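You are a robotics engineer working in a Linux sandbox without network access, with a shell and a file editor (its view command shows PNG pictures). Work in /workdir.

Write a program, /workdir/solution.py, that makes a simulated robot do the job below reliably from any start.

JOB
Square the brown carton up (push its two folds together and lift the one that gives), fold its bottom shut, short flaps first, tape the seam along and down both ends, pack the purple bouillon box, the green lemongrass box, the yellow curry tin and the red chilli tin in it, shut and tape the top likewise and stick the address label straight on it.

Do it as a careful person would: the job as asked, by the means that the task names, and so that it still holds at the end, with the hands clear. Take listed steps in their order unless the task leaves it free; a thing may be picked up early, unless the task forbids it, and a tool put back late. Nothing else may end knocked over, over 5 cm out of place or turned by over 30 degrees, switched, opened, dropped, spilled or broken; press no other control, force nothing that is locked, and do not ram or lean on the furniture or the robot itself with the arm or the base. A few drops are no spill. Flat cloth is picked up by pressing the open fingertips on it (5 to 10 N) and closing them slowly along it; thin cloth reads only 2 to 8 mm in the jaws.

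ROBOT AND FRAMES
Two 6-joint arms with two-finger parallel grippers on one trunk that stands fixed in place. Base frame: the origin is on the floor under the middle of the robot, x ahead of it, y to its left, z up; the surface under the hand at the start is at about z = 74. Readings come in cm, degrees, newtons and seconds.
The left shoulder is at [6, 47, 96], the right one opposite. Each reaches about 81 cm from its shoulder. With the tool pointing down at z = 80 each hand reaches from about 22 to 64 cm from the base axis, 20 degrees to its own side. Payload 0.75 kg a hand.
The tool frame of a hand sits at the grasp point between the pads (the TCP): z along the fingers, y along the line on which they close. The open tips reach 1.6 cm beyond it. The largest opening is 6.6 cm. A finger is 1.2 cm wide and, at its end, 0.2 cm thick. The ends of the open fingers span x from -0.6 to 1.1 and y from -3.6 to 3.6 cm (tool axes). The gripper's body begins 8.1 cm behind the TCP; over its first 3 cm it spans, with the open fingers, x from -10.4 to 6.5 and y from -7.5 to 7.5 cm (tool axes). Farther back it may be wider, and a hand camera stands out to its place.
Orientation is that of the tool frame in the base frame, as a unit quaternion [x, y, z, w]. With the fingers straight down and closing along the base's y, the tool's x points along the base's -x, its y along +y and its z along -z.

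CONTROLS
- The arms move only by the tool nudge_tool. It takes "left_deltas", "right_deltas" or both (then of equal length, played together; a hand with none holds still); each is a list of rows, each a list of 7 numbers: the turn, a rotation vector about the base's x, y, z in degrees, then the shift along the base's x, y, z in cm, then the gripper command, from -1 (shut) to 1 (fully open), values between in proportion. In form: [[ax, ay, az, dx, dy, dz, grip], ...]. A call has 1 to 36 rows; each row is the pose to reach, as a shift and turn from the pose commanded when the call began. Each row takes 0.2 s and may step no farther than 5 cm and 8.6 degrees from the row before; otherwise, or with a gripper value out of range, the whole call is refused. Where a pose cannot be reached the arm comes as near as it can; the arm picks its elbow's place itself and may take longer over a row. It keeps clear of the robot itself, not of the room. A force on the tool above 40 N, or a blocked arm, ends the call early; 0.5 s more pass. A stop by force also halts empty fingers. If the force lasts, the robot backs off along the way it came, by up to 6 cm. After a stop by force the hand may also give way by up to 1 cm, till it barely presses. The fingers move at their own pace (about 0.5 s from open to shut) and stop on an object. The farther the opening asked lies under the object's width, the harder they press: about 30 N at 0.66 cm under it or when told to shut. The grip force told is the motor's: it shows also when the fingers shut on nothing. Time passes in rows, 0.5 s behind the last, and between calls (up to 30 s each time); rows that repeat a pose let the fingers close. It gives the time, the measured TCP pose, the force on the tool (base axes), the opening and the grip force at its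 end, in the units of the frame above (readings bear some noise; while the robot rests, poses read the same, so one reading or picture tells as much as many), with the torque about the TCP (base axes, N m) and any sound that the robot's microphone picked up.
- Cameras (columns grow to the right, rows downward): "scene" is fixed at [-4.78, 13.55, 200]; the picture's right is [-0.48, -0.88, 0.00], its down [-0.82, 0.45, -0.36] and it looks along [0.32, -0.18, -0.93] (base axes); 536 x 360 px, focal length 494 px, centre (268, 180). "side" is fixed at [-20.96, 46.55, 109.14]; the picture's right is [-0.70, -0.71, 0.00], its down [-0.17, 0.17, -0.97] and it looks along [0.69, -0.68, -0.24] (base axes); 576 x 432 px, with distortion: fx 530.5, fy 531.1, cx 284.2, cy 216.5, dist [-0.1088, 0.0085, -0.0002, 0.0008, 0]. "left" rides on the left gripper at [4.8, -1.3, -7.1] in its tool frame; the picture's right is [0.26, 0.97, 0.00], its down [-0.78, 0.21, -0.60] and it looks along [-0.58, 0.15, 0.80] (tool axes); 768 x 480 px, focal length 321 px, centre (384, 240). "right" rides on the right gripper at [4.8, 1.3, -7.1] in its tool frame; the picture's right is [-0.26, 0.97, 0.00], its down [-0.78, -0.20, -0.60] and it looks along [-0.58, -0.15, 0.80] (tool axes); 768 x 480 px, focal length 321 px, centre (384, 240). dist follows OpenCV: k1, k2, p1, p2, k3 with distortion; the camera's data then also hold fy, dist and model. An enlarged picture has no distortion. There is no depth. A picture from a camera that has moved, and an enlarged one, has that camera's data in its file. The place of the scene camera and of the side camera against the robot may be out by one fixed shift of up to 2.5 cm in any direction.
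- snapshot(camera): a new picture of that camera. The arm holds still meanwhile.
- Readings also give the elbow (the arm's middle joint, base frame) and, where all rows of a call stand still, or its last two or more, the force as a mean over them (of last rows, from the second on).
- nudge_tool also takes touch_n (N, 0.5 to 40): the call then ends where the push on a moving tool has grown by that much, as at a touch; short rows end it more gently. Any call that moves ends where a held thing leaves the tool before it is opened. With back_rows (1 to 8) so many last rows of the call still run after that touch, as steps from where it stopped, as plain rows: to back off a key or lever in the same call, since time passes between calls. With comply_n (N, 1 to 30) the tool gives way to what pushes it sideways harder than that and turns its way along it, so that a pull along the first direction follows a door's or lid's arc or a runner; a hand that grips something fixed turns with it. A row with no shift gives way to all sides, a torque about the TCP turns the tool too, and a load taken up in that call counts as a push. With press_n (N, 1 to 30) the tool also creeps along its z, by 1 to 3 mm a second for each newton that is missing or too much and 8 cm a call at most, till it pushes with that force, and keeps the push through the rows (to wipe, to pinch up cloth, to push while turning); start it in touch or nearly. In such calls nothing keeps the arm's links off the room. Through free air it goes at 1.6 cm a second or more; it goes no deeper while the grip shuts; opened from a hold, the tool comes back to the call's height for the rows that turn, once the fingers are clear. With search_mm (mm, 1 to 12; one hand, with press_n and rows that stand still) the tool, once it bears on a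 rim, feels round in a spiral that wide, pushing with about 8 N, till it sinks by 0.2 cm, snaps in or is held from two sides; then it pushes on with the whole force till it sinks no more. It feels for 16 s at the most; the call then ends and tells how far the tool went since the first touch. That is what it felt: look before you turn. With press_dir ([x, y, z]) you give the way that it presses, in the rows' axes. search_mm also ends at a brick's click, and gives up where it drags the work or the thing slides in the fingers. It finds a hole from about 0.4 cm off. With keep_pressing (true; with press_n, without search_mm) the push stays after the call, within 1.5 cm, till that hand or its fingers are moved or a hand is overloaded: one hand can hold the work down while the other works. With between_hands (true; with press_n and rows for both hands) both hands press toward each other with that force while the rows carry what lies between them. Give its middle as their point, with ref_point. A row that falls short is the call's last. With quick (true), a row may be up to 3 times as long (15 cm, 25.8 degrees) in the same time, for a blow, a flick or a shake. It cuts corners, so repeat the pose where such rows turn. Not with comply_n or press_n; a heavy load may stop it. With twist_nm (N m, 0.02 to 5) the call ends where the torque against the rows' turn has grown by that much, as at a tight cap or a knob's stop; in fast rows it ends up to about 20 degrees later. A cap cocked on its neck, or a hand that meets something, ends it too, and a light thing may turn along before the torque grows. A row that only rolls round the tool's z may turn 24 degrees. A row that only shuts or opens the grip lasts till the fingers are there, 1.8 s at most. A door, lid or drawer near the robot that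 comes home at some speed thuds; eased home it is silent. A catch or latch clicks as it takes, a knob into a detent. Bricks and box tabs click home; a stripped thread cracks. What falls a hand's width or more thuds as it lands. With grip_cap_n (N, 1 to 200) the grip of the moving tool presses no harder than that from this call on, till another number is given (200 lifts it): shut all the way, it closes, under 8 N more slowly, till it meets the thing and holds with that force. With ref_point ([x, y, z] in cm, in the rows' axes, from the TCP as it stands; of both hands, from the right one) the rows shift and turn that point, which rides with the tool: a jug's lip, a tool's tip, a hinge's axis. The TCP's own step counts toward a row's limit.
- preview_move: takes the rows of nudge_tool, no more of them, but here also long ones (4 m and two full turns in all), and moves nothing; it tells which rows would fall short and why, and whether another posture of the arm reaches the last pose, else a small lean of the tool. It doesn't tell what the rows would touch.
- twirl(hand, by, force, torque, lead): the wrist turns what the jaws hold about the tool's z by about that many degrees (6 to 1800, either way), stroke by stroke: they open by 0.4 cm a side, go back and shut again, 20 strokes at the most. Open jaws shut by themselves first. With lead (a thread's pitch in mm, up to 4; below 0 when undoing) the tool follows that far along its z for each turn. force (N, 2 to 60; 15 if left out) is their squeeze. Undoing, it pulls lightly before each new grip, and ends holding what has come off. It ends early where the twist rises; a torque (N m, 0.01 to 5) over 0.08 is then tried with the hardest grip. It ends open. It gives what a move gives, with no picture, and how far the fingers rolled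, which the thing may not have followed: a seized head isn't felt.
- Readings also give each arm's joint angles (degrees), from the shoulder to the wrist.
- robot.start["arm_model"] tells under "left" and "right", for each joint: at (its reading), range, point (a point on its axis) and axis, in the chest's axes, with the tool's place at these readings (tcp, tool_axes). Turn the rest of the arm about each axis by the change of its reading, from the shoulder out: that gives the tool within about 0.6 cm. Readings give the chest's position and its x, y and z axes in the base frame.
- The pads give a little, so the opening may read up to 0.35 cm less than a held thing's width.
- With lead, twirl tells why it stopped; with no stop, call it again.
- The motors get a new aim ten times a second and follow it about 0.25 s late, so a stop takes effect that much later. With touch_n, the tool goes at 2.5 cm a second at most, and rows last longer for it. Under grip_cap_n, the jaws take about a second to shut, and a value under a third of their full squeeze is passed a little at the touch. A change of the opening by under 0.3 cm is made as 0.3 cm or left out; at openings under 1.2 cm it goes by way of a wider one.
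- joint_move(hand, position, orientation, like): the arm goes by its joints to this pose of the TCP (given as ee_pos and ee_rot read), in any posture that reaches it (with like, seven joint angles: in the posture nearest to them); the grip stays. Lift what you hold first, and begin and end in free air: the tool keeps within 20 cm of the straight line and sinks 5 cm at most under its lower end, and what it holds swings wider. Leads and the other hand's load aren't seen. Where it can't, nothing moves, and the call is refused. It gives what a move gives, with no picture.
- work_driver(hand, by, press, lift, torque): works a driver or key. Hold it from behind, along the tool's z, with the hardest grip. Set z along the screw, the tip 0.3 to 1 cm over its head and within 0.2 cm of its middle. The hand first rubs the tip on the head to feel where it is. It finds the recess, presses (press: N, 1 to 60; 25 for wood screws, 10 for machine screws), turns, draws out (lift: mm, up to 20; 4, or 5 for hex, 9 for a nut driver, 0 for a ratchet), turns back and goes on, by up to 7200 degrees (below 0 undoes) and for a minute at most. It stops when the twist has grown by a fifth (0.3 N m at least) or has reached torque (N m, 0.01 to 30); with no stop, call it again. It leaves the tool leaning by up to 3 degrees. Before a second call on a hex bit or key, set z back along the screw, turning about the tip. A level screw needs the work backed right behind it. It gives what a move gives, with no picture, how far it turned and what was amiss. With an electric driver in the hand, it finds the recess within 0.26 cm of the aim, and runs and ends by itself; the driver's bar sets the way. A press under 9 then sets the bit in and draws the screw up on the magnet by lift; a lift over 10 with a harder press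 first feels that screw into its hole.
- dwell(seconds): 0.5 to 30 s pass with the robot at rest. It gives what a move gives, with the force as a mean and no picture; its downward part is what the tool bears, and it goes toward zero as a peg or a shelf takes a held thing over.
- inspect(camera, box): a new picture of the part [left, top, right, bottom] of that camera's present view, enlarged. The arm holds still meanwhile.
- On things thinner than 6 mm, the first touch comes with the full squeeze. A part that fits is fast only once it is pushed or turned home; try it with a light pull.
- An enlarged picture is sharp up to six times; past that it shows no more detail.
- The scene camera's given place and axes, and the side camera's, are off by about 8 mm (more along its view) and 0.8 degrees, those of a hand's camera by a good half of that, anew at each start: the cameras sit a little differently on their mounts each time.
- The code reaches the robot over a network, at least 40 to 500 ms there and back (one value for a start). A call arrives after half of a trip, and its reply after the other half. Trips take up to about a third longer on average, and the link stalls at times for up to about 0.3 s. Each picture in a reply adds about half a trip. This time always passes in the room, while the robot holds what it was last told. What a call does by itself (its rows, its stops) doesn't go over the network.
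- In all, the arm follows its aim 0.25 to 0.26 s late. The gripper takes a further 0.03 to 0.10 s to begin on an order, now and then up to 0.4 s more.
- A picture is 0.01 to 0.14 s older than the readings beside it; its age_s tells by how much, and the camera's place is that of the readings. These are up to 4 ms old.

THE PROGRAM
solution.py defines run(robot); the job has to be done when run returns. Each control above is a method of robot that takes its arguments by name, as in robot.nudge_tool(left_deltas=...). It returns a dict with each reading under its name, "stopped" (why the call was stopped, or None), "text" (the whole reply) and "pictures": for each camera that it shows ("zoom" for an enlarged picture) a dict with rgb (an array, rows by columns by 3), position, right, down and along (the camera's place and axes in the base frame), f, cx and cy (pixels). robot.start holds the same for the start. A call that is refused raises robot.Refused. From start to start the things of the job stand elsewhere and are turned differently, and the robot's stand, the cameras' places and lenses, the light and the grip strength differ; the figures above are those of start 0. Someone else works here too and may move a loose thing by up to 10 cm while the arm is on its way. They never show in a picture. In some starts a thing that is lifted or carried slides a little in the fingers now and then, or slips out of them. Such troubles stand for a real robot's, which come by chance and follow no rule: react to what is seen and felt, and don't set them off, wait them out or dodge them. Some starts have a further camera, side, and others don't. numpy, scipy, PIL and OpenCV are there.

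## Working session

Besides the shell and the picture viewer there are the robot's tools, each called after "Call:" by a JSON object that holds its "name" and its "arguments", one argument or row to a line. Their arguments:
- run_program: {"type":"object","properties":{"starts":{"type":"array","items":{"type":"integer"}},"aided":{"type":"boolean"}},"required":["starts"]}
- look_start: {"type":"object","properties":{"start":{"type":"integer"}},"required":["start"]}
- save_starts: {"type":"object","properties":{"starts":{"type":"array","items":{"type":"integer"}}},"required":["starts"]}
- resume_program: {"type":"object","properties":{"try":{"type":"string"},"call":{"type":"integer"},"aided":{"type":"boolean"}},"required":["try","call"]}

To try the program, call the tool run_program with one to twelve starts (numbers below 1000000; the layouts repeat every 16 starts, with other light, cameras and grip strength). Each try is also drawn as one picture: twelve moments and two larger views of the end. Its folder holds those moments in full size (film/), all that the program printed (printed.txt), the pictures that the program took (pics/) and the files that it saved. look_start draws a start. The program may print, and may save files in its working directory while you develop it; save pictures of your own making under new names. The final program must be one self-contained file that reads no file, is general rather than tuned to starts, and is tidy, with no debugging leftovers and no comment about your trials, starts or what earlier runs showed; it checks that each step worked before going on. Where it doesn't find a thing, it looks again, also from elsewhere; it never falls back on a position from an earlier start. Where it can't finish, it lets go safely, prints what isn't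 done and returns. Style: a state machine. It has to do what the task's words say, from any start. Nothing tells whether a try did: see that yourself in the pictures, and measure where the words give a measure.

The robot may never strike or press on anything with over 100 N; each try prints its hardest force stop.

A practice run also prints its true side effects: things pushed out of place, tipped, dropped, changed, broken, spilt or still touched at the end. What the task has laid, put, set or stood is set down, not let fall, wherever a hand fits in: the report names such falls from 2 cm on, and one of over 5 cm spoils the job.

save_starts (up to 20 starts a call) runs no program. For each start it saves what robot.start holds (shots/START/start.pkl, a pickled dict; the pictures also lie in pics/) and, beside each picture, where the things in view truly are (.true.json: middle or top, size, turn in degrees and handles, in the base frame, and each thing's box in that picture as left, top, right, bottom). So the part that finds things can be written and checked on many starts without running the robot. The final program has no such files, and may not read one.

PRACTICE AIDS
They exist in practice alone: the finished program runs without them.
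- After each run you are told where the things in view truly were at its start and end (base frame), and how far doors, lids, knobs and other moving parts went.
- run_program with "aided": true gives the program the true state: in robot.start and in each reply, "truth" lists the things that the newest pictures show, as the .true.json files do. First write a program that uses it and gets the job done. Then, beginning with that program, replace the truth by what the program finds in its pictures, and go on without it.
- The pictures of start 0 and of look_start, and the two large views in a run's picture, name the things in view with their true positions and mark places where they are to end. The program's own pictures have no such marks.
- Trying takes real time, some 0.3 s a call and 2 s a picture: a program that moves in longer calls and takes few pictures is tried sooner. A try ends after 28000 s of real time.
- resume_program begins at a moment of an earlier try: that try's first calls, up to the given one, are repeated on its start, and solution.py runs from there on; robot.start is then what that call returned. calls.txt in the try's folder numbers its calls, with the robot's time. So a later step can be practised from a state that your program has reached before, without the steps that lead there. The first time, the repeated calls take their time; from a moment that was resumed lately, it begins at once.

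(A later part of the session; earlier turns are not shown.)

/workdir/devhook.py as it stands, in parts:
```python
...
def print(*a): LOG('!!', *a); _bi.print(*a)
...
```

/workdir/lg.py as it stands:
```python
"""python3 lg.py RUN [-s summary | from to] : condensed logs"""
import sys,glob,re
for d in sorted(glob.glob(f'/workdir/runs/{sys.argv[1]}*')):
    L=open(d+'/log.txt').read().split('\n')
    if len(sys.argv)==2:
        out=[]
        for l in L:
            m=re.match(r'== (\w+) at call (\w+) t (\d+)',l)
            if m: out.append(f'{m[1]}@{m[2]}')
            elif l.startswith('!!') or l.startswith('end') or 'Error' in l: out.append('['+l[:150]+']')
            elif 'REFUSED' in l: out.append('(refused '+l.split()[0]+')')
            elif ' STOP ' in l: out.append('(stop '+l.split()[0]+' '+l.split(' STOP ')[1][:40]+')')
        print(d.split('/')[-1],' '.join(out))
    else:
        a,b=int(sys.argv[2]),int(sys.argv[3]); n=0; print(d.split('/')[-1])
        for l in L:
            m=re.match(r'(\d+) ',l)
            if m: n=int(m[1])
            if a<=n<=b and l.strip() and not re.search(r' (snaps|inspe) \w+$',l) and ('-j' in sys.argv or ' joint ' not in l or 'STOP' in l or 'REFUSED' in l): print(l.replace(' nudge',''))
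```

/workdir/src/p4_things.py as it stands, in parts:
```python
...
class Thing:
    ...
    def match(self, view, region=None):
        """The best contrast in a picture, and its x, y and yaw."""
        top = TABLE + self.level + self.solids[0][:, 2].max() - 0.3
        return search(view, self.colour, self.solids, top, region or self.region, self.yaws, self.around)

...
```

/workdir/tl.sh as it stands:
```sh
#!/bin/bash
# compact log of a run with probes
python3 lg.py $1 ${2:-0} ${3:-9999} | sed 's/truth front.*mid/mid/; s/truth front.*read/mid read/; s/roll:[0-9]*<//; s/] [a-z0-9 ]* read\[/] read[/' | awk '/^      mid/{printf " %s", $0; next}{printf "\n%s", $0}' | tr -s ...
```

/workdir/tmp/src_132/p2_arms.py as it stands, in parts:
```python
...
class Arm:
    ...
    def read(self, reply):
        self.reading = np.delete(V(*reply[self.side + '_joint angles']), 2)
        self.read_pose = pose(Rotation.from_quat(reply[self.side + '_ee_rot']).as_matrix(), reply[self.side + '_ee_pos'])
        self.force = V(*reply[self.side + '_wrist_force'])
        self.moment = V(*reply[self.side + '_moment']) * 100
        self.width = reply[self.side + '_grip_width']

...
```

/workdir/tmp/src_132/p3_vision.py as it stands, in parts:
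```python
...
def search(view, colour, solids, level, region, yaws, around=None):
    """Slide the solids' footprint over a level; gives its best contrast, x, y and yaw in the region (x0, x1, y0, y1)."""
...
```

```bash
cd /workdir && ./tl.sh 133_start76 445 582 200 | grep -v ' fit .* card' | cut -c1-210 | grep 'truth\|!!\|==\|fit\|pack:2\|slide_box\|centre' | head -70
```

```text
445 653s release:1199<pack:2208 L2 tip[28.4 12.2 74.8] lag[0.1 -0.2 0.1] a0 F[0 1 3] w5.17
446 654s set_down:1210<pack:2208 L4 tip[28.5 12.1 82.1] lag[0.1 -0.1 -0.2] a0 F[1 -0 -6] w5.17
== pack at call 447 t 657 cpu 38
 truth front[45.1 -8.9 79.2] yaw -46.0 tilt 90 
 fit 451_098 green share 0.62 n 51 x[28.3 12.2 90.4] sd 0.06 | box [27.9, 12.4, 75.7] -90.0 t0 | pot [26.2, 52.2, 75.8] -90.0 t0
 fit 452_099 yellow share 0.93 n 56 x[42.1 4.4 0. ] sd 0.06 | tin [41.7, 4.6, 75.9] -108.0 t0
 fit 453_100 red share 0.89 n 50 x[42.2 12.4 -0. ] sd 0.07 | tin [41.8, 12.6, 75.8] 168.0 t0 | gun [37.1, -66.4, 77.2] 177.0 t176
454 660s take:1169<pack:2208 R1 tip[32.6 -69.7 104.9] lag[0.2 -0.1 -0.1] a0 F[1 -2 -2] w6.11
457 665s take:1171<pack:2208 R2 tip[28.3 12 79.4] lag[-0 0.1 0 ] a1 F[-3 -8 2] w6.11
 fit 458_101 green share 1.00 n 75 x[28.6 12.3 89.9] sd 0.11 | box [27.9, 12.4, 75.7] -90.0 t0
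459 667s take:1174<pack:2208 R2 tip[28.6 12.4 79.1] lag[0 -0.1 -0.2] a0 F[1 3 1] w6.11
460 668s take:1175<pack:2208 R2 tip[28.6 12.3 78.9] lag[0 -0.1 -0.2] a0 F[4 10 -1] w6.11
461 670s take:1179<pack:2208 R4 tip[28.8 11.9 75.7] lag[-0.2 0.3 0.2] a1 F[-5 -10 3] w6.11
462 671s take:1179<pack:2208 R2 tip[28.9 12.1 75.3] lag[-0.3 0.1 -0.1] a0 F[0 2 3] w6.11
463 673s take:1182<pack:2208 R4 tip[28.9 12.1 75 ] lag[-0.2 0.2 0.1] a0 F[0 -2 4] w4.26
464 675s take:1190<pack:2208 R4 tip[28.9 12.2 81.1] lag[-0.2 0 0.1] a0 F[3 7 -4] w4.26
471 682s pack:2082<pack:2208 R2 tip[40.2 -14.3 94.8] lag[0 -0.1 -0.4] a1 F[1 2 -4] w4.26
472 684s pack:2083<pack:2208 R2 tip[40.3 -14.3 94.7] lag[-0.1 -0.2 -0.6] a1 F[3 4 1] w4.26
473 686s pack:2085<pack:2208 R7 tip[40.2 -14.4 82.8] lag[-0.1 -0.1 0.1] a0 F[0 1 2] w4.26
474 688s pack:2086<pack:2208 R9 tip[38 -16.7 76.4] lag[-0.1 0.1 -0.9] a1 F[-4 -5 20] w4.33
475 690s release:1199<pack:2208 R2 tip[38 -16.8 76.4] lag[-0.1 0.1 -0.9] a0 F[-1 -1 0] w5.25
476 693s pack:2093<pack:2208 R12 tip[40.1 -14.4 93.9] lag[-0 -0.1 -0.1] a0 F[1 1 -5] w5.25
 fit 479_103 green share 0.94 n 49 x[38. -16.9 134.7] sd 0.06 | box [37.7, -16.6, 76.4] 135.0 t0
== pack at call 478 t 697 cpu 39
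 truth front[45.1 -8.9 79.2] yaw -46.0 tilt 90 
 fit 483_105 yellow share 0.89 n 51 x[42.1 4.4 0. ] sd 0.07 | tin [41.7, 4.6, 75.9] -108.0 t0
 fit 484_106 red share 0.93 n 54 x[42.2 12.4 -0. ] sd 0.07 | tin [41.8, 12.6, 75.8] 168.0 t0 | gun [37.1, -66.4, 77.2] 177.0 t176
!! TEST SLIDE [-2. -6. 0.]
485 702s pinch_flap:1553<pack:2207 R1 tip[32.8 -69.6 104.9] lag[0.1 -0 -0.1] a0 F[3 -2 -2] w4.94
489 706s pinch_flap:1556<pack:2207 R5 tip[35.3 -24 89 ] lag[0 0.2 0 ] a0 F[-5 -2 1] w4.94
490 707s pinch_flap:1557<pack:2207 R2 tip[35.3 -23.9 89 ] lag[-0 0.1 0.1] a0 F[-2 -2 2] w0.23
491 709s slide_box:1567<pack:2207 R7 tip[33.4 -29.9 89.2] lag[-0.1 -0.1 -0.2] a1 F[6 2 -5] w0.23
492 711s slide_box:1569<pack:2207 R2 tip[33.4 -29.9 89.2] lag[-0.1 -0.1 -0.2] a1 F[-1 -0 0] w3.04
493 713s slide_box:1570<pack:2207 R4 tip[31.3 -32.1 95.4] lag[-0.1 0.1 -0.3] a1 F[0 0 -4] w3.04
 truth front[43.2 -14.9 79.2] yaw -46.0 tilt 90 
 fit 500_110 yellow share 0.95 n 56 x[42.1 4.4 0. ] sd 0.07 | tin [41.7, 4.6, 75.9] -108.0 t0
 fit 501_111 red share 0.91 n 51 x[42.2 12.4 -0. ] sd 0.07 | tin [41.8, 12.6, 75.8] 168.0 t0 | gun [37.1, -66.4, 77.2] 177.0 t176
502 718s take:1169<pack:2208 R1 tip[32.6 -69.5 104.5] lag[0 0 -0.3] a0 F[3 -2 0] w6.59
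507 728s take:1171<pack:2208 R2 tip[42 4.2 79.5] lag[0.1 0.2 0.3] a1 F[2 2 3] w6.59
 fit 508_112 yellow share 0.83 n 44 x[42.3 4.4 0. ] sd 0.07 | tin [41.7, 4.6, 75.9] -108.0 t0
509 729s take:1174<pack:2208 R2 tip[42.2 4.4 79.4] lag[0.1 -0.1 -0.1] a0 F[-7 -9 2] w6.59
510 730s take:1175<pack:2208 R2 tip[42.4 4.5 79.4] lag[0 -0.2 -0.2] a0 F[1 2 2] w6.59
511 731s take:1175<pack:2208 R2 tip[42.1 4 78.6] lag[0.2 0.2 0.5] a1 F[8 12 -4] w6.59
512 733s take:1179<pack:2208 R4 tip[42.2 4 77 ] lag[0.2 0.2 0 ] a0 F[0 0 2] w6.59
513 734s take:1179<pack:2208 R3 tip[42.2 4 75.2] lag[0.2 0.2 0.1] a0 F[1 1 2] w6.59
514 736s take:1182<pack:2208 R4 tip[42.1 3.9 74.9] lag[0.2 0.3 0.4] a1 F[-2 -3 1] w5.02
515 738s take:1190<pack:2208 R4 tip[42.4 4.1 80.7] lag[-0.1 0.1 0.7] a1 F[2 1 -6] w5.02
520 745s pack:2082<pack:2208 R2 tip[38 -20.6 95.3] lag[0.1 0.1 -0.3] a0 F[1 2 -4] w5.02
521 746s pack:2083<pack:2208 R2 tip[38.1 -20.6 94.4] lag[0.1 0.1 0.3] a1 F[-4 -3 -1] w5.02
522 748s pack:2085<pack:2208 R5 tip[37.9 -20.8 87.1] lag[0.3 0.3 0.5] a1 F[2 0 2] w5.02
523 750s pack:2086<pack:2208 R9 tip[40.6 -18.3 80.2] lag[0 0.1 0.1] a0 F[1 0 2] w5.02
524 752s release:1199<pack:2208 R2 tip[40.6 -18.3 80.2] lag[0 0.1 0.1] a0 F[-0 0 2] w6.01
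525 755s pack:2093<pack:2208 R11 tip[38.4 -20.3 95.5] lag[-0.1 -0.1 -0.3] a1 F[0 1 -4] w6.01
 fit 528_114 yellow share 0.28 n 13 x[42.3 -20.7 0. ] sd 0.15 | tin [43.3, -21.2, 77.3] 55.0 t91
== pack at call 527 t 758 cpu 44
 truth front[43.2 -14.9 79.2] yaw -46.0 tilt 90 
 fit 533_116 red share 0.89 n 51 x[42.2 12.4 -0. ] sd 0.07 | tin [41.8, 12.6, 75.8] 168.0 t0 | gun [37.1, -66.4, 77.2] 177.0 t176
534 764s take:1169<pack:2208 L1 tip[33.4 69.6 105.1] lag[0.3 0 -0.1] a0 F[2 2 -1] w6.28
538 770s take:1171<pack:2208 L2 tip[42.2 12.6 79.5] lag[0 -0.2 0.1] a1 F[-1 1 2] w6.28
 fit 539_117 red share 0.88 n 42 x[42.2 12.5 -0. ] sd 0.09 | tin [41.8, 12.6, 75.8] 168.0 t0
540 771s take:1174<pack:2208 L2 tip[42.2 12.6 79.1] lag[0 -0.1 -0 ] a0 F[1 -1 2] w6.28
541 772s take:1175<pack:2208 L2 tip[42.3 12.6 79 ] lag[-0 -0.2 0.1] a0 F[-2 1 2] w6.28
542 773s take:1175<pack:2208 L2 tip[42.2 12.5 79.1] lag[0 -0.2 0 ] a1 F[1 -2 -1] w6.28
543 775s take:1179<pack:2208 L4 tip[42.1 12.4 76.6] lag[0.1 -0.1 -0.1] a0 F[0 0 3] w6.28
544 776s take:1179<pack:2208 L3 tip[42.1 12.5 75.1] lag[0.1 -0.2 -0.1] a0 F[0 -2 3] w6.28
545 778s take:1182<pack:2208 L4 tip[42.1 12.6 74.9] lag[0.1 -0.2 0.1] a0 F[-0 0 5] w4.43
546 780s take:1190<pack:2208 L4 tip[42.1 12.5 80.9] lag[0.1 -0.2 0.1] a0 F[1 -1 -5] w4.43
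548 783s set_down:1206<pack:2208 L6 tip[40.6 11.9 75.1] lag[-0.1 0.1 -0 ] a0 F[0 -0 3] w4.43
549 784s release:1199<pack:2208 L2 tip[40.7 12 75 ] lag[-0.1 0 0.1] a0 F[1 -1 1] w5.44
550 786s set_down:1210<pack:2208 L4 tip[40.5 12.1 82.2] lag[-0 -0.1 -0.1] a0 F[1 -2 -5] w5.44
```

```bash
cd /workdir && ls runs/133_start89/pics | awk -F_ '$1>=255 && $1<=270' | grep png | tr '\n' ' '; python3 - <<'EOF'
from PIL import Image
import glob
fs=[f for f in sorted(glob.glob('runs/133_start89/pics/*.png'))]
print(len(fs), [f.split('/')[-1] for f in fs[-40:]])
EOF
sed -n 1,200p src/p3_vision.py | grep -n "def \|^class \|^[A-Z_]* =" 
```

```text
259_zoom.png 260_left.png 261_scene.png 262_zoom.png 265_right.png 217 ['478_zoom.png', '479_scene.png', '480_zoom.png', '482_right.png', '485_right.png', '488_right.png', '490_zoom.png', '491_left.png', '492_right.png', '498_scene.png', '499_zoom.png', '500_scene.png', '501_zoom.png', '503_right.png', '506_right.png', '509_right.png', '511_zoom.png', '516_zoom.png', '517_left.png', '518_scene.png', '519_zoom.png', '520_scene.png', '521_zoom.png', '523_right.png', '526_right.png', '529_right.png', '531_zoom.png', '532_left.png', '533_right.png', '539_scene.png', '540_zoom.png', '541_scene.png', '542_zoom.png', '544_right.png', '547_right.png', '550_right.png', '552_zoom.png', '553_scene.png', '558_zoom.png', '559_left.png']
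6:HUES = dict(card=(58, 20, 0.38), tape=(62, 12, 0.8), yellow=(80, 11, 0.9), green=(125, 25, 0.45),
10:def table_white(rgb):
22:def sample(image, uv):
27:class View:
30:    def __init__(self, picture, white):
39:    def shade(self, level):
42:    def hidden(self, colour):
46:    def tint(self, colour):
55:    def local(self, points):
58:    def flat(self, points):
61:    def pixel(self, points):
64:    def shows(self, points):
69:    def outlines(self, solids):
83:    def rim(self, solids):
109:def find_edges(tint, dark, uv, step, reach):
125:class Fit:
131:    def __init__(self, views, colour, model, start, spread, reach, tolerance=2.5):
154:    def measure(view, tint, dark, variants, reach):
166:def search(view, colour, solids, level, region, yaws, around=None):
173:    def footprint(shapes, yaw):
189:def likeliest(views, colour, model, options):
193:    def score(x):
```

```bash
cd /workdir && sed -n 1,215p src/p3_vision.py
```

```text
# -------------------------------------------------------------------- vision

# Colours in the plane of log(R/G) and log(G/B): direction, spread and full strength.
HUES = dict(card=(58, 20, 0.38), tape=(62, 12, 0.8), yellow=(80, 11, 0.9), green=(125, 25, 0.45),
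            red=(8, 20, 0.8), purple=(-64, 28, 0.35))


def table_white(rgb):
    """The colour of the grey table top: the commonest bright tone that is nearly neutral."""
    p = cv2.blur(rgb, (3, 3))[::3, ::3].reshape(-1, 3) + 1.0
    p = p[p.mean(1) >= np.median(p.mean(1))]
    chroma, middle, white = np.log(p[:, :2] / p[:, 1:]), np.zeros(2), np.median(p, 0)
    for radius in (0.35, 0.2, 0.1, 0.06):
        near = np.linalg.norm(chroma - middle, axis=1) < radius
        if near.sum() > 20:
            middle, white = np.median(chroma[near], 0), np.median(p[near], 0)
    return white


def sample(image, uv):
    flat = uv.astype(np.float32).reshape(len(uv), -1, 2)
    return cv2.remap(image, flat[..., 0], flat[..., 1], cv2.INTER_LINEAR).reshape(uv.shape[:-1])


class View:
    """A picture and its camera; colours are taken relative to the table."""

    def __init__(self, picture, white):
        self.rgb, self.f, self.centre = picture['rgb'], picture['f'], V(picture['cx'], picture['cy']) - 0.5
        self.camera = pose(np.column_stack([picture[k] for k in ('right', 'down', 'along')]), picture['position'])
        self.size = V(*self.rgb.shape[1::-1])
        p = (cv2.GaussianBlur(self.rgb.astype(np.float32), (0, 0), 0.7) / white + 0.03).astype(np.float32)
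        a, b = np.log(p[..., 0] / p[..., 1]), np.log(p[..., 1] / p[..., 2])
        self.light, self.hue, self.chroma = p.mean(2), np.degrees(np.arctan2(b, a)), np.hypot(a, b)
        self.dark = self.shade(0.45)

    def shade(self, level):
        return ((self.light < level) & (self.chroma < 0.15) | (self.light < 0.09)).astype(np.float32)

    def hidden(self, colour):
        """Where the dark robot may hide a colour; small things have deep shadows that must not count."""
        return self.dark * 0 if colour == 'paper' else self.dark if colour == 'card' else self.shade(0.22)

    def tint(self, colour):
        """How strongly each pixel shows a colour, from 0 to 1."""
        if colour == 'paper':
            return np.clip((self.light - 0.45) / 0.7, 0, 1) * (self.chroma < 0.2)
        hue, spread, full = HUES[colour]
        strength = np.clip(self.chroma / full * 2 - 1.2, 0, 0.8) / 0.8 if colour == 'tape' else np.clip(self.chroma / full, 0, 1)
        tint = strength * np.clip(2 - np.abs(wrap(self.hue - hue)) / spread, 0, 1)
        return cv2.morphologyEx(tint, cv2.MORPH_CLOSE, np.ones((5, 5), np.uint8)) if colour in ('purple', 'green') else tint

    def local(self, points):
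        return at(inv(self.camera), points)

    def flat(self, points):
        return self.centre + self.f * points[..., :2] / np.maximum(points[..., 2:], 1e-3)

    def pixel(self, points):
        return self.flat(self.local(points))

    def shows(self, points):
        """Which points lie in the picture with no dark part of the robot on them."""
        uv = self.pixel(points)
        return ((uv > 2) & (uv < self.size - 3)).all(-1) & (sample(self.dark, uv) < 0.3)

    def outlines(self, solids):
        """Per convex solid (camera frame): its outline's pixels, and its corners as blends of the solid's."""
        out = {}
        for k, P in enumerate(solids):
            front, eye = P[:, 2] > 0.5, np.eye(len(P))
            W = [eye[i] for i in np.flatnonzero(front)]
            W += [eye[i] + (eye[j] - eye[i]) * (P[i, 2] - 0.5) / (P[i, 2] - P[j, 2])
                  for i in np.flatnonzero(front) for j in np.flatnonzero(~front)]
            if len(W) > 2:
                uv = self.flat(np.array(W) @ P)
                order = cv2.convexHull(uv.astype(np.float32), returnPoints=False)[:, 0]
                out[k] = uv[order], np.array(W)[order]
        return out

    def rim(self, solids):
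        """Points on the solids' common silhouette: solid, blend of its corners, pixel, outward normal, pixels per mm."""
        cover, rows = np.zeros(self.light.shape, np.uint8), []
        for k, (uv, W) in self.outlines(solids).items():
            cv2.fillConvexPoly(cover, np.round(uv * 8).astype(np.int32), 1, cv2.LINE_8, 3)
            depth = W @ solids[k][:, 2]
            for i in range(len(uv)):
                a, d = uv[i - 1], uv[i] - uv[i - 1] + 1e-9
                ends = np.sort([(4 - a) / d, (self.size - 5 - a) / d], axis=0)
                lo, hi = max(0, *ends[0]), min(1, *ends[1])
                n = int(norm(d) * (hi - lo) / max(3, 0.4 * self.f / max(depth[i - 1], depth[i], 12)) + 0.5)
                if n > 0:
                    t = (lo + (hi - lo) * (np.arange(n) + 0.5) / n)[:, None]
                    near = (1 - t) / depth[i - 1] + t / depth[i]
                    s = t / depth[i] / near
                    rows.append((np.full(n, k), W[i - 1] * (1 - s) + W[i] * s, a + t * d,
                                 np.tile(unit([d[1], -d[0]]), (n, 1)), 0.1 * self.f * near[:, 0]))
        if not rows:
            return None
        which, W, uv, normal, scale = map(np.concatenate, zip(*rows))
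        across = np.maximum(scale, 1)[:, None, None] * normal[:, None] * V(2, 4.5, -2.5)[:, None]
        inside = sample(cover.astype(np.float32), uv[:, None] + across)
        keep = (inside[:, :2].max(1) < 0.3) & (inside[:, 2] > 0.5) & (scale < 8)
        return [x[keep] for x in (which, W, uv, normal, scale)] if keep.any() else None


def find_edges(tint, dark, uv, step, reach):
    """After how many steps outward the colour ends, whether it does so against a free background,
    and whether the starting point is hidden."""
    w, rows = max(3, reach // 5), np.arange(len(uv))
    line = uv[:, None] + step[:, None] * np.arange(-reach - w - 1, reach + w + 2)[:, None]
    dark = sample(dark, line)
    colour, shade = (np.cumsum(np.pad(x, ((0, 0), (1, 0))), axis=1) for x in (sample(tint, line), dark))
    drop = (2 * colour[:, w:-w] - colour[:, :-2 * w] - colour[:, 2 * w:]) / w
    blocked = shade[:, 2 * w:] - shade[:, w:-w] > 0.4 * w
    offset = np.arange(drop.shape[1]) - reach - 1.5
    i = np.argmax((drop * ~blocked * np.exp(-0.5 * (offset / reach) ** 2))[:, 1:-1], axis=1) + 1
    a, b, c = drop[rows, i - 1], drop[rows, i], drop[rows, i + 1]
    good = (b > 0.33) & (b >= a) & (b >= c) & ~blocked[rows, i] & (dark[rows, i + 2 * w] < 0.5)
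    return offset[i] + 0.5 * (a - c) / np.minimum(a - 2 * b + c, -1e-3), good, dark[:, reach + w - 2:reach + w + 6].max(1) > 0.5


class Fit:
    """Fits the silhouette of model(x), a list of convex solids, to a colour in some views.

    spread holds the prior deviations, or the covariance, of x; reach is how far the rim is sought, in mm.
    share is the part of the visible rim that was found, count the number of its points."""

    def __init__(self, views, colour, model, start, spread, reach, tolerance=2.5):
        start, spread = np.array(start, float), np.asarray(spread, float)
        self.x, self.cov = start.copy(), spread if spread.ndim == 2 else np.diag(spread ** 2)
        self.share, self.count, prior = 0.0, 0, np.linalg.inv(self.cov)
        images = [(view, view.tint(colour), view.hidden(colour)) for view in views]
        reaches = [reach] + [int(max(5, reach * 0.62 ** k)) for k in range(int(np.log(max(reach, 5) / 5) / 0.478) + 3)]
        for reach in reaches:
            variants = [np.array(model(self.x + d)) for d in np.vstack([0 * start, 0.01 * np.eye(len(start))])]
            parts = [p for p in (self.measure(*image, variants, reach) for image in images) if p]
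            if not parts:
                self.share, self.count = 0.0, 0
                return
            J, found, good, hidden = map(np.concatenate, zip(*parts))
            step = np.zeros(len(start))
            for scale in (1.0, 0.6, 0.4, 0.3):
                weight = good / (1 + ((found - J @ step) / (scale * reach)) ** 2) ** 2 / max(2.0, reach / 3) ** 2
                self.cov = np.linalg.inv(J.T * weight @ J + prior)
                step = self.cov @ (J.T * weight @ found + prior @ (start - self.x))
            self.x += step
            hit = good & (np.abs(found - J @ step) < tolerance)
            self.count, self.share = int(hit.sum()), hit.sum() / max(1, (hit | ~hidden).sum())

    @staticmethod
    def measure(view, tint, dark, variants, reach):
        """Per rim point: its motion with each parameter and its distance to the edge (mm), and find_edges' flags."""
        rim = view.rim(view.local(variants[0]))
        if rim is None:
            return None
        which, W, uv, normal, scale = rim
        stride = np.maximum(scale, 0.9)
        found, good, hidden = find_edges(tint, dark, uv, normal * stride[:, None], reach)
        across = np.array([np.sum(view.pixel(np.einsum('nk,nkj->nj', W, S[which])) * normal, 1) for S in variants])
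        return ((across[1:] - across[0]) / 0.01 / scale).T, found * stride / scale, good, hidden


def search(view, colour, solids, level, region, yaws, around=None):
    """Slide the solids' footprint over a level; gives its best contrast, x, y and yaw in the region (x0, x1, y0, y1)."""
    k = 3.0
    r = int(k * (max(np.linalg.norm(S[:, :2], axis=1).max() for S in list(solids) + (around or [])) + 2))
    xs, ys = (np.arange(lo * k - r, hi * k + r) / k for lo, hi in (region[:2], region[2:]))
    image = sample(view.tint(colour), view.pixel(np.stack(np.meshgrid(xs, ys, [level]), -1)[:, :, 0]))

    def footprint(shapes, yaw):
        mask = np.zeros((2 * r + 1, 2 * r + 1), np.uint8)
        for S in shapes:
            cv2.fillConvexPoly(mask, cv2.convexHull(np.round((S @ turn(Z, yaw).T)[:, :2] * k + r).astype(np.int32)), 1)
        return mask

    best = []
    for yaw in yaws:
        inside = footprint(solids, yaw)
        ring = (footprint(around, yaw) if around else cv2.dilate(inside, cv2.getStructuringElement(cv2.MORPH_ELLIPSE, (11, 11)))) & (1 - inside)
        score = cv2.matchTemplate(image, (inside / inside.sum() - ring / ring.sum()).astype(np.float32), cv2.TM_CCORR)
        row, column = np.unravel_index(score.argmax(), score.shape)
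        best.append((float(score.max()), xs[column + r], ys[row + r], yaw))
    return max(best)


def likeliest(views, colour, model, options):
    """The option whose silhouette covers the most of a colour and the least of anything else."""
    images = [((view.tint(colour) - 0.45) * (1 - view.hidden(colour)))[::2, ::2] for view in views]

    def score(x):
        solids, total = model(x), 0.0
        for view, evidence in zip(views, images):
            cover = np.zeros(evidence.shape, np.uint8)
            for uv, _ in view.outlines(view.local(solids)).values():
                cv2.fillConvexPoly(cover, np.round(uv * 4).astype(np.int32), 1, cv2.LINE_8, 3)
            total += float(np.sum(evidence * cover))
        return total
    return max(options, key=score)


def coverage(view, points, aside):
    """The share of the points that are browner or glossier than the card on both sides; None if too few are visible."""
    seen = points[view.shows(points) & view.shows(points + aside) & view.shows(points - aside)]
    if len(seen) < 0.7 * len(points):
        return None
    more = lambda image: np.minimum(*[sample(image, view.pixel(seen)) - sample(image, view.pixel(seen + d)) for d in (aside, -aside)])
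    return float(np.mean((more(view.chroma) > 0.08) | (more(np.log(view.light)) > 0.2)))


class Eyes:
    """The cameras. errors holds what calibration finds: the scene camera's shift and turn, then for each arm
    its joint offsets and its camera's shift and turn on the mount, then the flat carton's x, y and yaw."""
```

```bash
cd /workdir && ls runs/133_start89/pics | grep png | awk -F_ '{n=$1+0} n>=261 && n<=290' | tr '\n' ' '; python3 - <<'EOF'
from PIL import Image
d='runs/133_start89/pics/'
import glob
a=Image.open(d+'541_scene.png').crop((180,0,380,140)).resize((600,420),Image.LANCZOS)
b=Image.open(d+'544_right.png').resize((672,420))
m=Image.new('RGB',(1272,420)); m.paste(a,(0,0)); m.paste(b,(600,0)); m.save('tmp/m.png')
EOF
cat lib.py; sed -n 215,280p src/p3_vision.py
```

```text
261_scene.png 262_zoom.png 265_right.png 272_left.png 273_zoom.png 275_left.png 276_zoom.png 278_zoom.png 279_left.png 280_right.png """exec the parts into one namespace: from lib import *"""
import glob,os,sys,pickle,json,time
for _f in sorted(glob.glob('/workdir/src/p*.py')): exec(compile(open(_f).read(),_f,'exec'),globals())
np.set_printoptions(precision=2,suppress=True,linewidth=170)
def load_pic(path):
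    p=json.load(open(path.replace('.png','.json'))); p={k:(np.array(v,float) if isinstance(v,list) else v) for k,v in p.items()}
    p['rgb']=cv2.imread(path)[...,::-1].copy(); return p
def drawn(view,solids,colour=None):
    im=np.ascontiguousarray(view.rgb[...,::-1]); S=view.local(np.array(solids))
    for uv,W in view.outlines(S).values(): cv2.polylines(im,[np.round(uv*8).astype(np.int32)],True,(255,200,0),1,cv2.LINE_AA,3)
    r=colour and view.rim(S)
    if r:
        st=np.maximum(r[4],.9); f,g,h=find_edges(view.tint(colour),view.hidden(colour),r[2],r[3]*st[:,None],5); hit=g&(np.abs(f*st/r[4])<2.5)
        for p,a,b in zip(r[2],hit,h):
            if a or not b: cv2.circle(im,tuple(np.round(p).astype(int).tolist()),2,(0,255,0) if a else (0,0,255),-1)
    return im
class _R:
    start={}; Refused=KeyError
def load_job(path):
    class U(pickle.Unpickler):
        def persistent_load(s,p): return _R if p=='robot' else globals()[p]
    h=open(path,'rb'); pickle.load(h); return U(h).load()
    its joint offsets and its camera's shift and turn on the mount, then the flat carton's x, y and yaw."""

    def __init__(self, hands):
        self.hands, pictures = hands, hands.robot.start['pictures']
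        self.white = {name: table_white(pictures[name]['rgb']) for name in ('scene', 'left', 'right')}
        self.tones = {'left': [], 'right': []}
        self.forget()
        self.overview = self.view(pictures['scene'])

    def forget(self):
        self.errors = np.zeros(33)
        self.doubt = np.diag(np.r_[[1.8] * 3, [0.6] * 3, ([2.0] * 6 + [0.3, 0.3, 0.5] + [0.4] * 3) * 2, 5, 5, 5] ** 2)

    def true_camera(self, view, errors):
        if view.arm is None:
            return nudged(errors, view.given[:3, 3]) @ view.given
        own = errors[6:18] if view.arm.side == 'left' else errors[18:30]
        return view.arm.correction(view.reading, own[:6]) @ view.given @ nudged(own[6:], np.zeros(3))

    def view(self, picture, arm=None):
        view = View(picture, self.white[arm.side if arm else 'scene'])
        view.given, view.arm, view.reading = view.camera, arm, arm and arm.reading
        view.camera = self.true_camera(view, self.errors)
        return view

    def hand(self, arm, balance=False):
        """A hand camera's picture. balance: it shows much of the table, and serves to learn the table's colour."""
        picture = self.hands.call('snapshot', camera=arm.side)['pictures'][arm.side]
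        if balance:
            self.tones[arm.side].append(table_white(picture['rgb']))
            self.white[arm.side] = np.median(self.tones[arm.side], 0)
        return self.view(picture, arm)

    def scene(self, points=None, border=5.0):
        """The scene camera's picture, enlarged on the points if there are any."""
        if points is None:
            return self.view(self.hands.call('snapshot', camera='scene')['pictures']['scene'])
        whole, points = self.overview, np.reshape(points, (-1, 3))
        uv, pad = whole.pixel(points), border * whole.f / whole.local(points)[:, 2].min()
        half = whole.size * np.clip(((np.ptp(uv, axis=0) / 2 + pad) / whole.size).max(), 1 / 12, 0.5)
        middle = np.clip((uv.min(0) + uv.max(0)) / 2, half, whole.size - half)
        box = [int(round(c)) for c in np.r_[middle - half, middle + half]]
        return self.view(self.hands.call('inspect', camera='scene', box=box)['pictures']['zoom'])

    def calibrate(self, view, solids):
        """Refine the errors from one more picture of the flat carton; tells whether it fitted."""
        def model(x):
            camera = nudged(x[33:], view.camera[:3, 3]) @ self.true_camera(view, x)
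            return at(view.camera @ inv(camera) @ on_table(*x[30:33]), solids)
        view.camera = self.true_camera(view, self.errors)
        doubt = np.diag(np.r_[np.zeros(33), [0.08] * 3, [0.15] * 3] ** 2)
        doubt[:33, :33] = self.doubt
        unsure = view.arm is None or np.trace(self.doubt[6:12, 6:12] if view.arm.side == 'left' else self.doubt[18:24, 18:24]) > 12
        fit = Fit([view], 'card', model, np.r_[self.errors, np.zeros(6)], doubt, 70 if unsure else 25)
        if fit.share < 0.7 or fit.count < 60:
            return False
        self.errors, self.doubt = fit.x[:33], fit.cov[:33, :33]
        self.overview.camera = self.true_camera(self.overview, self.errors)
        for arm, offset in zip(self.hands.arms, (self.errors[6:12], self.errors[18:24])):
            arm.offset = offset
            arm.goal = arm.pose
        return True
```

View /workdir/tmp/m.png

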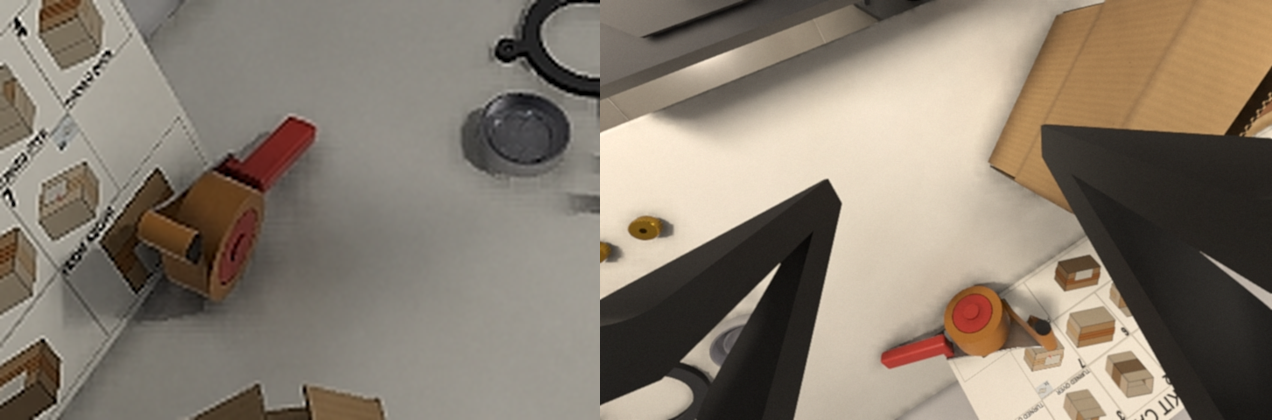

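```bash
cd /workdir && ./tl.sh 133_start76 391 426 200 | cut -c1-200 | grep -v 'take:117[4-5]' | head -40; python3 - <<'EOF'
from PIL import Image
import glob
d='runs/133_start76/pics/'
fs=[f for f in sorted(glob.glob(d+'*.png')) if 420<=int(f.split('/')[-1][:3])<=560]
print([f.split('/')[-1] for f in fs])
EOF
```

```text
133_start76
 fit 392_083 card share 0.96 n 220 x[39.9 -14.4 -46.6 92.2 -24.3 0. -23.2 0. 89.9 90. 90. 90. ] sd 0.06
 truth front[45.1 -8.9 79.2] yaw -46.0 tilt 90 
== pack at call 391 t 582 cpu 32
 fit 393_084 card share 0.95 n 218 x[39.9 -14.4 -46.6 92.1 -24.4 0. -23.1 0. 89.9 90. 90. 90. ] sd 0.06
 truth front[45.1 -8.9 79.2] yaw -46.0 tilt 90 
 fit 396_085 purple share 1.00 n 77 x[28.3 3.3 168.6] sd 0.06 | box [27.9, 3.5, 75.6] -11.0 t0
 fit 397_086 green share 0.84 n 70 x[28.6 14.7 121.5] sd 0.05 | box [28.2, 14.9, 75.7] -58.0 t0 | pot [26.2, 52.2, 75.8] -90.0 t0
 fit 398_087 yellow share 0.91 n 52 x[42.1 4.4 0. ] sd 0.07 | tin [41.7, 4.6, 75.9] -108.0 t0
 fit 399_088 red share 0.91 n 51 x[42.2 12.4 -0. ] sd 0.07 | tin [41.8, 12.6, 75.8] 168.0 t0 | gun [37.1, -66.4, 77.2] 177.0 t176
400 586s take:1169<pack:2208 R1 tip[32.5 -69.6 104.3] lag[0 0.1 -0.1] a0 F[3 -1 -1] w6.59
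404 595s take:1171<pack:2208 R2 tip[29.1 3.2 79 ] lag[-0.1 0 0.2] a0 F[-1 -2 1] w6.59
 fit 405_089 purple share 0.58 n 49 x[29.1 4.3 167.2] sd 0.09 | box [33.0, 3.3, 75.6] -12.0 t0
409 600s take:1179<pack:2208 R4 tip[29.8 4.1 76.7] lag[-0.2 0.2 -0.1] a0 F[1 1 3] w6.59
410 601s take:1179<pack:2208 R3 tip[29.7 4.1 74.7] lag[-0.1 0.2 -0.1] a0 F[0 0 2] w6.59
411 604s take:1182<pack:2208 R4 tip[29.5 3.9 74.4] lag[0.1 0.3 0.2] a1 F[1 2 2] w4.91
412 606s take:1190<pack:2208 R4 tip[29.5 4.1 79.8] lag[0.1 0.2 0.8] a1 F[2 5 -6] w4.91
413 pack:2078<pack:2208 joint_move REFUSED it found no way there; nothing moved
 fit 417_090 card share 0.86 n 259 x[40.2 -14.4 -46.1 92.1 -25.9 0. -21.3 0. 89.9 90. 90. 90. ] sd 0.06 mid[39.8 -14.4 79.2] b-24 f-25 l-0 r0 sq87
418 615s pack:2082<pack:2208 R2 tip[39.7 -13.9 94.2] lag[-0 -0 0] a0 F[-2 -2 -4] w4.91
419 617s pack:2085<pack:2208 R7 tip[39.7 -14 83.5] lag[-0.1 0 -0.1] a0 F[1 0 1] w4.91
420 619s pack:2086<pack:2208 R9 tip[41.9 -11.9 76.1] lag[-0 0.1 0 ] a0 F[1 1 3] w4.91
421 620s release:1199<pack:2208 R2 tip[41.9 -12 76 ] lag[-0 0.2 0 ] a0 F[-1 -2 2] w5.82
422 624s pack:2093<pack:2208 R12 tip[39.8 -14.1 94.4] lag[-0.2 0.2 -0.2] a0 F[0 1 -4] w5.82
 fit 426_091 purple share 1.00 n 40 x[39. -8.8 134.1] sd 0.07 | box [38.5, -8.8, 76.3] 135.0 t0
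== pack at call 425 t 628 cpu 35

['423_zoom.png', '424_left.png', '435_zoom.png', '436_zoom.png', '437_zoom.png', '438_scene.png', '439_zoom.png', '440_zoom.png', '441_zoom.png', '442_zoom.png', '448_right.png', '460_zoom.png', '461_right.png', '471_right.png', '473_zoom.png', '474_zoom.png', '475_scene.png', '476_zoom.png', '477_zoom.png', '478_zoom.png', '482_left.png', '493_zoom.png', '494_zoom.png', '495_scene.png', '496_zoom.png', '497_zoom.png', '498_zoom.png', '503_right.png', '514_zoom.png', '515_right.png', '525_right.png', '527_zoom.png', '528_scene.png', '529_zoom.png', '530_zoom.png', '533_zoom.png', '534_right.png', '540_zoom.png', '541_right.png', '543_zoom.png', '544_zoom.png', '545_scene.png', '546_zoom.png', '547_zoom.png', '554_right.png']
```

```bash
cd /workdir && cat > tmp/st.py <<'EOF'
import glob,re,collections
import numpy as np
rows=collections.defaultdict(list)
for f in sorted(glob.glob('runs/1[0-3]*_start*/log.txt')):
    L=open(f).read().split('\n'); last=''
    for i,l in enumerate(L):
        m=re.match(r'\s*fit (\S+) (\w+) share (\S+) n (\d+) x\[([^\]]*)\](.*)',l)
        if m and m[2] in('purple','green','yellow','red'):
            x=[float(v) for v in m[5].split()]
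            t=[(float(a),float(b)) for a,b in re.findall(r'\[([-\d.]+), ([-\d.]+), [-\d.]+\]',m[6])]
            err=min([np.hypot(x[0]-a,x[1]-b) for a,b in t],default=np.nan)
            if ' take:' in last and 'nudge' in last and '<' in last or re.search(r' take:\d+',last): rows[m[2]].append((float(m[3]),int(m[4]),err,f[5:16],m[1]))
            last=''
        elif re.match(r'\d+ ',l): last=l
for c,r in rows.items():
    s=np.array([x[0] for x in r]); print(c,len(r),np.percentile(s,[1,5,10,25,50]).round(2))
    print('   low:',[(x[0],x[1],round(float(x[2]),1),x[3]) for x in sorted(r) if x[0]<0.75][:40])
    print('   far:',[(x[0],x[1],round(float(x[2]),1),x[3]) for x in sorted(r) if x[2]>1.3 and x[0]>0.55][:40])
EOF
python3 tmp/st.py
```

```text
(no output)
```

```bash
cd /workdir && grep -n -A3 '^404 ' runs/133_start76/log.txt | cut -c1-220; cat tl.sh
```

```text
569:404 595s take:1171<pack:2208 nudge R2 tip[29.1 3.2 79 ] lag[-0.1 0 0.2] a0 F[-1 -2 1] w6.59
570-405 595s sight:1091<pack:2208 snaps right
571-    fit 405_089 purple share 0.58 n 49 x[29.1 4.3 167.2] sd 0.09 | box [33.0, 3.3, 75.6] -12.0 t0
572-406 596s take:1174<pack:2208 nudge R2 tip[29.9 4.1 78.6] lag[-0.1 0 0.1] a0 F[-6 -11 1] w6.59
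#!/bin/bash
# compact log of a run with probes
python3 lg.py $1 ${2:-0} ${3:-9999} | sed 's/truth front.*mid/mid/; s/truth front.*read/mid read/; s/roll:[0-9]*<//; s/] [a-z0-9 ]* read\[/] read[/' | awk '/^      mid/{printf " %s", $0; next}{printf "\n%s", $0}' | tr -s ' ' | cut -c1-${4:-215}; echo
```

```bash
cd /workdir && cat > tmp/st.py <<'EOF'
import glob,re,collections
import numpy as np
rows=collections.defaultdict(list)
for f in sorted(glob.glob('runs/1[0-3]*_start*/log.txt')):
    L=open(f).read().split('\n'); last=''
    for i,l in enumerate(L):
        m=re.match(r'\s*fit (\S+) (\w+) share (\S+) n (\d+) x\[([^\]]*)\](.*)',l)
        if m and ' sight:' in last:
            x=[float(v) for v in m[5].split()]
            t=[(float(a),float(b)) for a,b in re.findall(r'\[([-\d.]+), ([-\d.]+), [-\d.]+\]',m[6])]
            err=min([np.hypot(x[0]-a,x[1]-b) for a,b in t],default=np.nan)
            rows[m[2]+('G' if 'gun' in last else '')+('2' if 'zoom' in last or 'inspe' in last else '')].append((float(m[3]),int(m[4]),err,f[5:16],m[1]))
        elif re.match(r'\d+ ',l): last=l
for c,r in rows.items():
    s=np.array([x[0] for x in r]); print(c,len(r),np.percentile(s,[1,5,10,25,50]).round(2))
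    if c[:3] not in ('car',):
        print('   low:',[(x[0],x[1],round(float(x[2]),1),x[3][:3]+x[3][9:]) for x in sorted(r) if x[0]<0.72][:22])
        print('   far:',[(x[0],x[1],round(float(x[2]),1),x[3][:3]+x[3][9:]) for x in sorted(r) if x[2]>1.4 and x[0]>0.55][:12])
EOF
python3 tmp/st.py
```

```text
yellow 110 [0.01 0.67 0.71 0.81 0.85]
   low: [(0.0, 0, 8.7, '10559'), (0.0, 0, 9.2, '11678'), (0.09, 5, 5.2, '10560'), (0.36, 19, 0.3, '10046'), (0.46, 24, 0.6, '10046'), (0.67, 35, 0.3, '10549'), (0.67, 35, 0.8, '10044'), (0.68, 36, 0.6, '12987'), (0.69, 36, 0.6, '13187'), (0.69, 38, 0.2, '12981'), (0.71, 37, 0.1, '10551'), (0.71, 37, 0.7, '10555')]
   far: []
card 165 [0.88 0.91 0.93 0.97 0.99]
redG 134 [0.87 0.9  0.91 0.93 0.95]
   low: []
   far: []
purple 91 [0.02 0.66 0.76 0.92 0.99]
   low: [(0.01, 1, 7.2, '12975'), (0.02, 2, 7.5, '12982'), (0.28, 21, 6.8, '10046'), (0.55, 47, 2.9, '13377'), (0.58, 49, 4.0, '13376')]
   far: [(0.58, 49, 4.0, '13376')]
green 93 [0.65 0.82 0.88 0.99 1.  ]
   low: [(0.0, 0, 5.8, '12981'), (0.71, 45, 0.4, '12981')]
   far: []
red 104 [0.13 0.64 0.69 0.81 0.85]
   low: [(0.0, 0, 8.8, '13187'), (0.11, 6, 4.7, '11669'), (0.62, 33, 0.2, '11669'), (0.63, 29, 0.6, '10548'), (0.64, 30, 0.2, '12974'), (0.64, 34, 0.9, '10044'), (0.65, 35, 0.9, '10044'), (0.67, 36, 0.9, '13378'), (0.67, 36, 0.9, '10044'), (0.68, 30, 0.5, '11664'), (0.69, 37, 0.1, '10551'), (0.69, 37, 0.9, '10044'), (0.71, 37, 0.9, '10044')]
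   far: []
paper 34 [0.78 0.83 0.86 0.94 0.99]
   low: []
   far: []
purple2 3 [0.02 0.02 0.02 0.02 0.03]
   low: [(0.02, 3, 7.0, '12975'), (0.03, 3, 7.8, '12982'), (0.24, 29, 6.6, '10046')]
   far: []
yellow2 5 [0.   0.   0.   0.   0.05]
   low: [(0.0, 0, 8.7, '10559'), (0.0, 0, 9.2, '11678'), (0.05, 5, 5.2, '10560'), (0.35, 25, 0.2, '10046'), (0.36, 27, 0.3, '10046')]
   far: []
red2 2 [0.   0.   0.01 0.02 0.04]
   low: [(0.0, 0, 8.8, '13187'), (0.08, 6, 4.7, '11669')]
   far: []
green2 2 [0.01 0.04 0.07 0.18 0.37]
   low: [(0.0, 0, 5.8, '12981')]
   far: []
```

```bash
cd /workdir && cat > tmp/st2.py <<'EOF'
import glob,re,collections
import numpy as np
rows=collections.defaultdict(list)
for f in sorted(glob.glob('runs/1[0-3]*_start*/log.txt')):
    L=open(f).read().split('\n'); last='';box=None
    for i,l in enumerate(L):
        m=re.match(r'\s*fit (\S+) (\w+) share (\S+) n (\d+) x\[([^\]]*)\](.*)',l)
        if m:
            x=[float(v) for v in m[5].split()]
            if m[2]=='card' and len(x)==12: box=x
            elif 'find_inside' in last or 'peek' in last and 'pack' in last:
                if box:
                    d=np.array(x[:2])-box[:2]; a=np.radians(box[2])
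                    rows[m[2]].append((round(float(d@(np.cos(a),np.sin(a))),1),round(float(d@(-np.sin(a),np.cos(a))),1),float(m[3]),f[5:8]+f[14:16]))
        elif re.match(r'\d+ ',l): last=l
for c,r in rows.items():
    s=np.array([x[:3] for x in r]); print(c,len(r),np.percentile(np.abs(s[:,0]),[50,90,100]).round(2),np.percentile(np.abs(s[:,1]),[0,10,50,90,100]).round(2),np.percentile(s[:,2],[0,5,50]))
    print('   ',[x for x in r if abs(x[0])>1.2 or x[2]<0.5])
EOF
python3 tmp/st2.py
```

```text
purple 42 [0.3  0.59 4.9 ] [2.4  2.71 3.1  3.4  3.7 ] [0.87  0.901 1.   ]
    [(-4.9, 3.0, 1.0, '13376')]
green 42 [0.3  0.49 0.7 ] [2.8 2.9 3.3 3.9 4.2] [0.88   0.8905 0.965 ]
    []
yellow 49 [ 0.4 11.2 31.8] [ 2.2   2.9   3.4  15.66 17.1 ] [0.28  0.554 0.96 ]
    [(-31.8, 16.9, 0.54, '10046'), (-31.8, 16.9, 0.56, '10046'), (-31.8, 17.1, 0.55, '10046'), (-31.8, 16.9, 0.58, '10046'), (-11.2, 15.6, 0.87, '11665'), (-11.2, 15.6, 0.81, '11665'), (-11.2, 15.6, 0.87, '11665'), (-11.1, 15.9, 0.85, '11665'), (2.9, 2.9, 0.28, '13376')]
red 40 [0.3 0.6 0.7] [3.1  3.1  3.3  3.81 4.  ] [0.75  0.75  0.845]
    []
```

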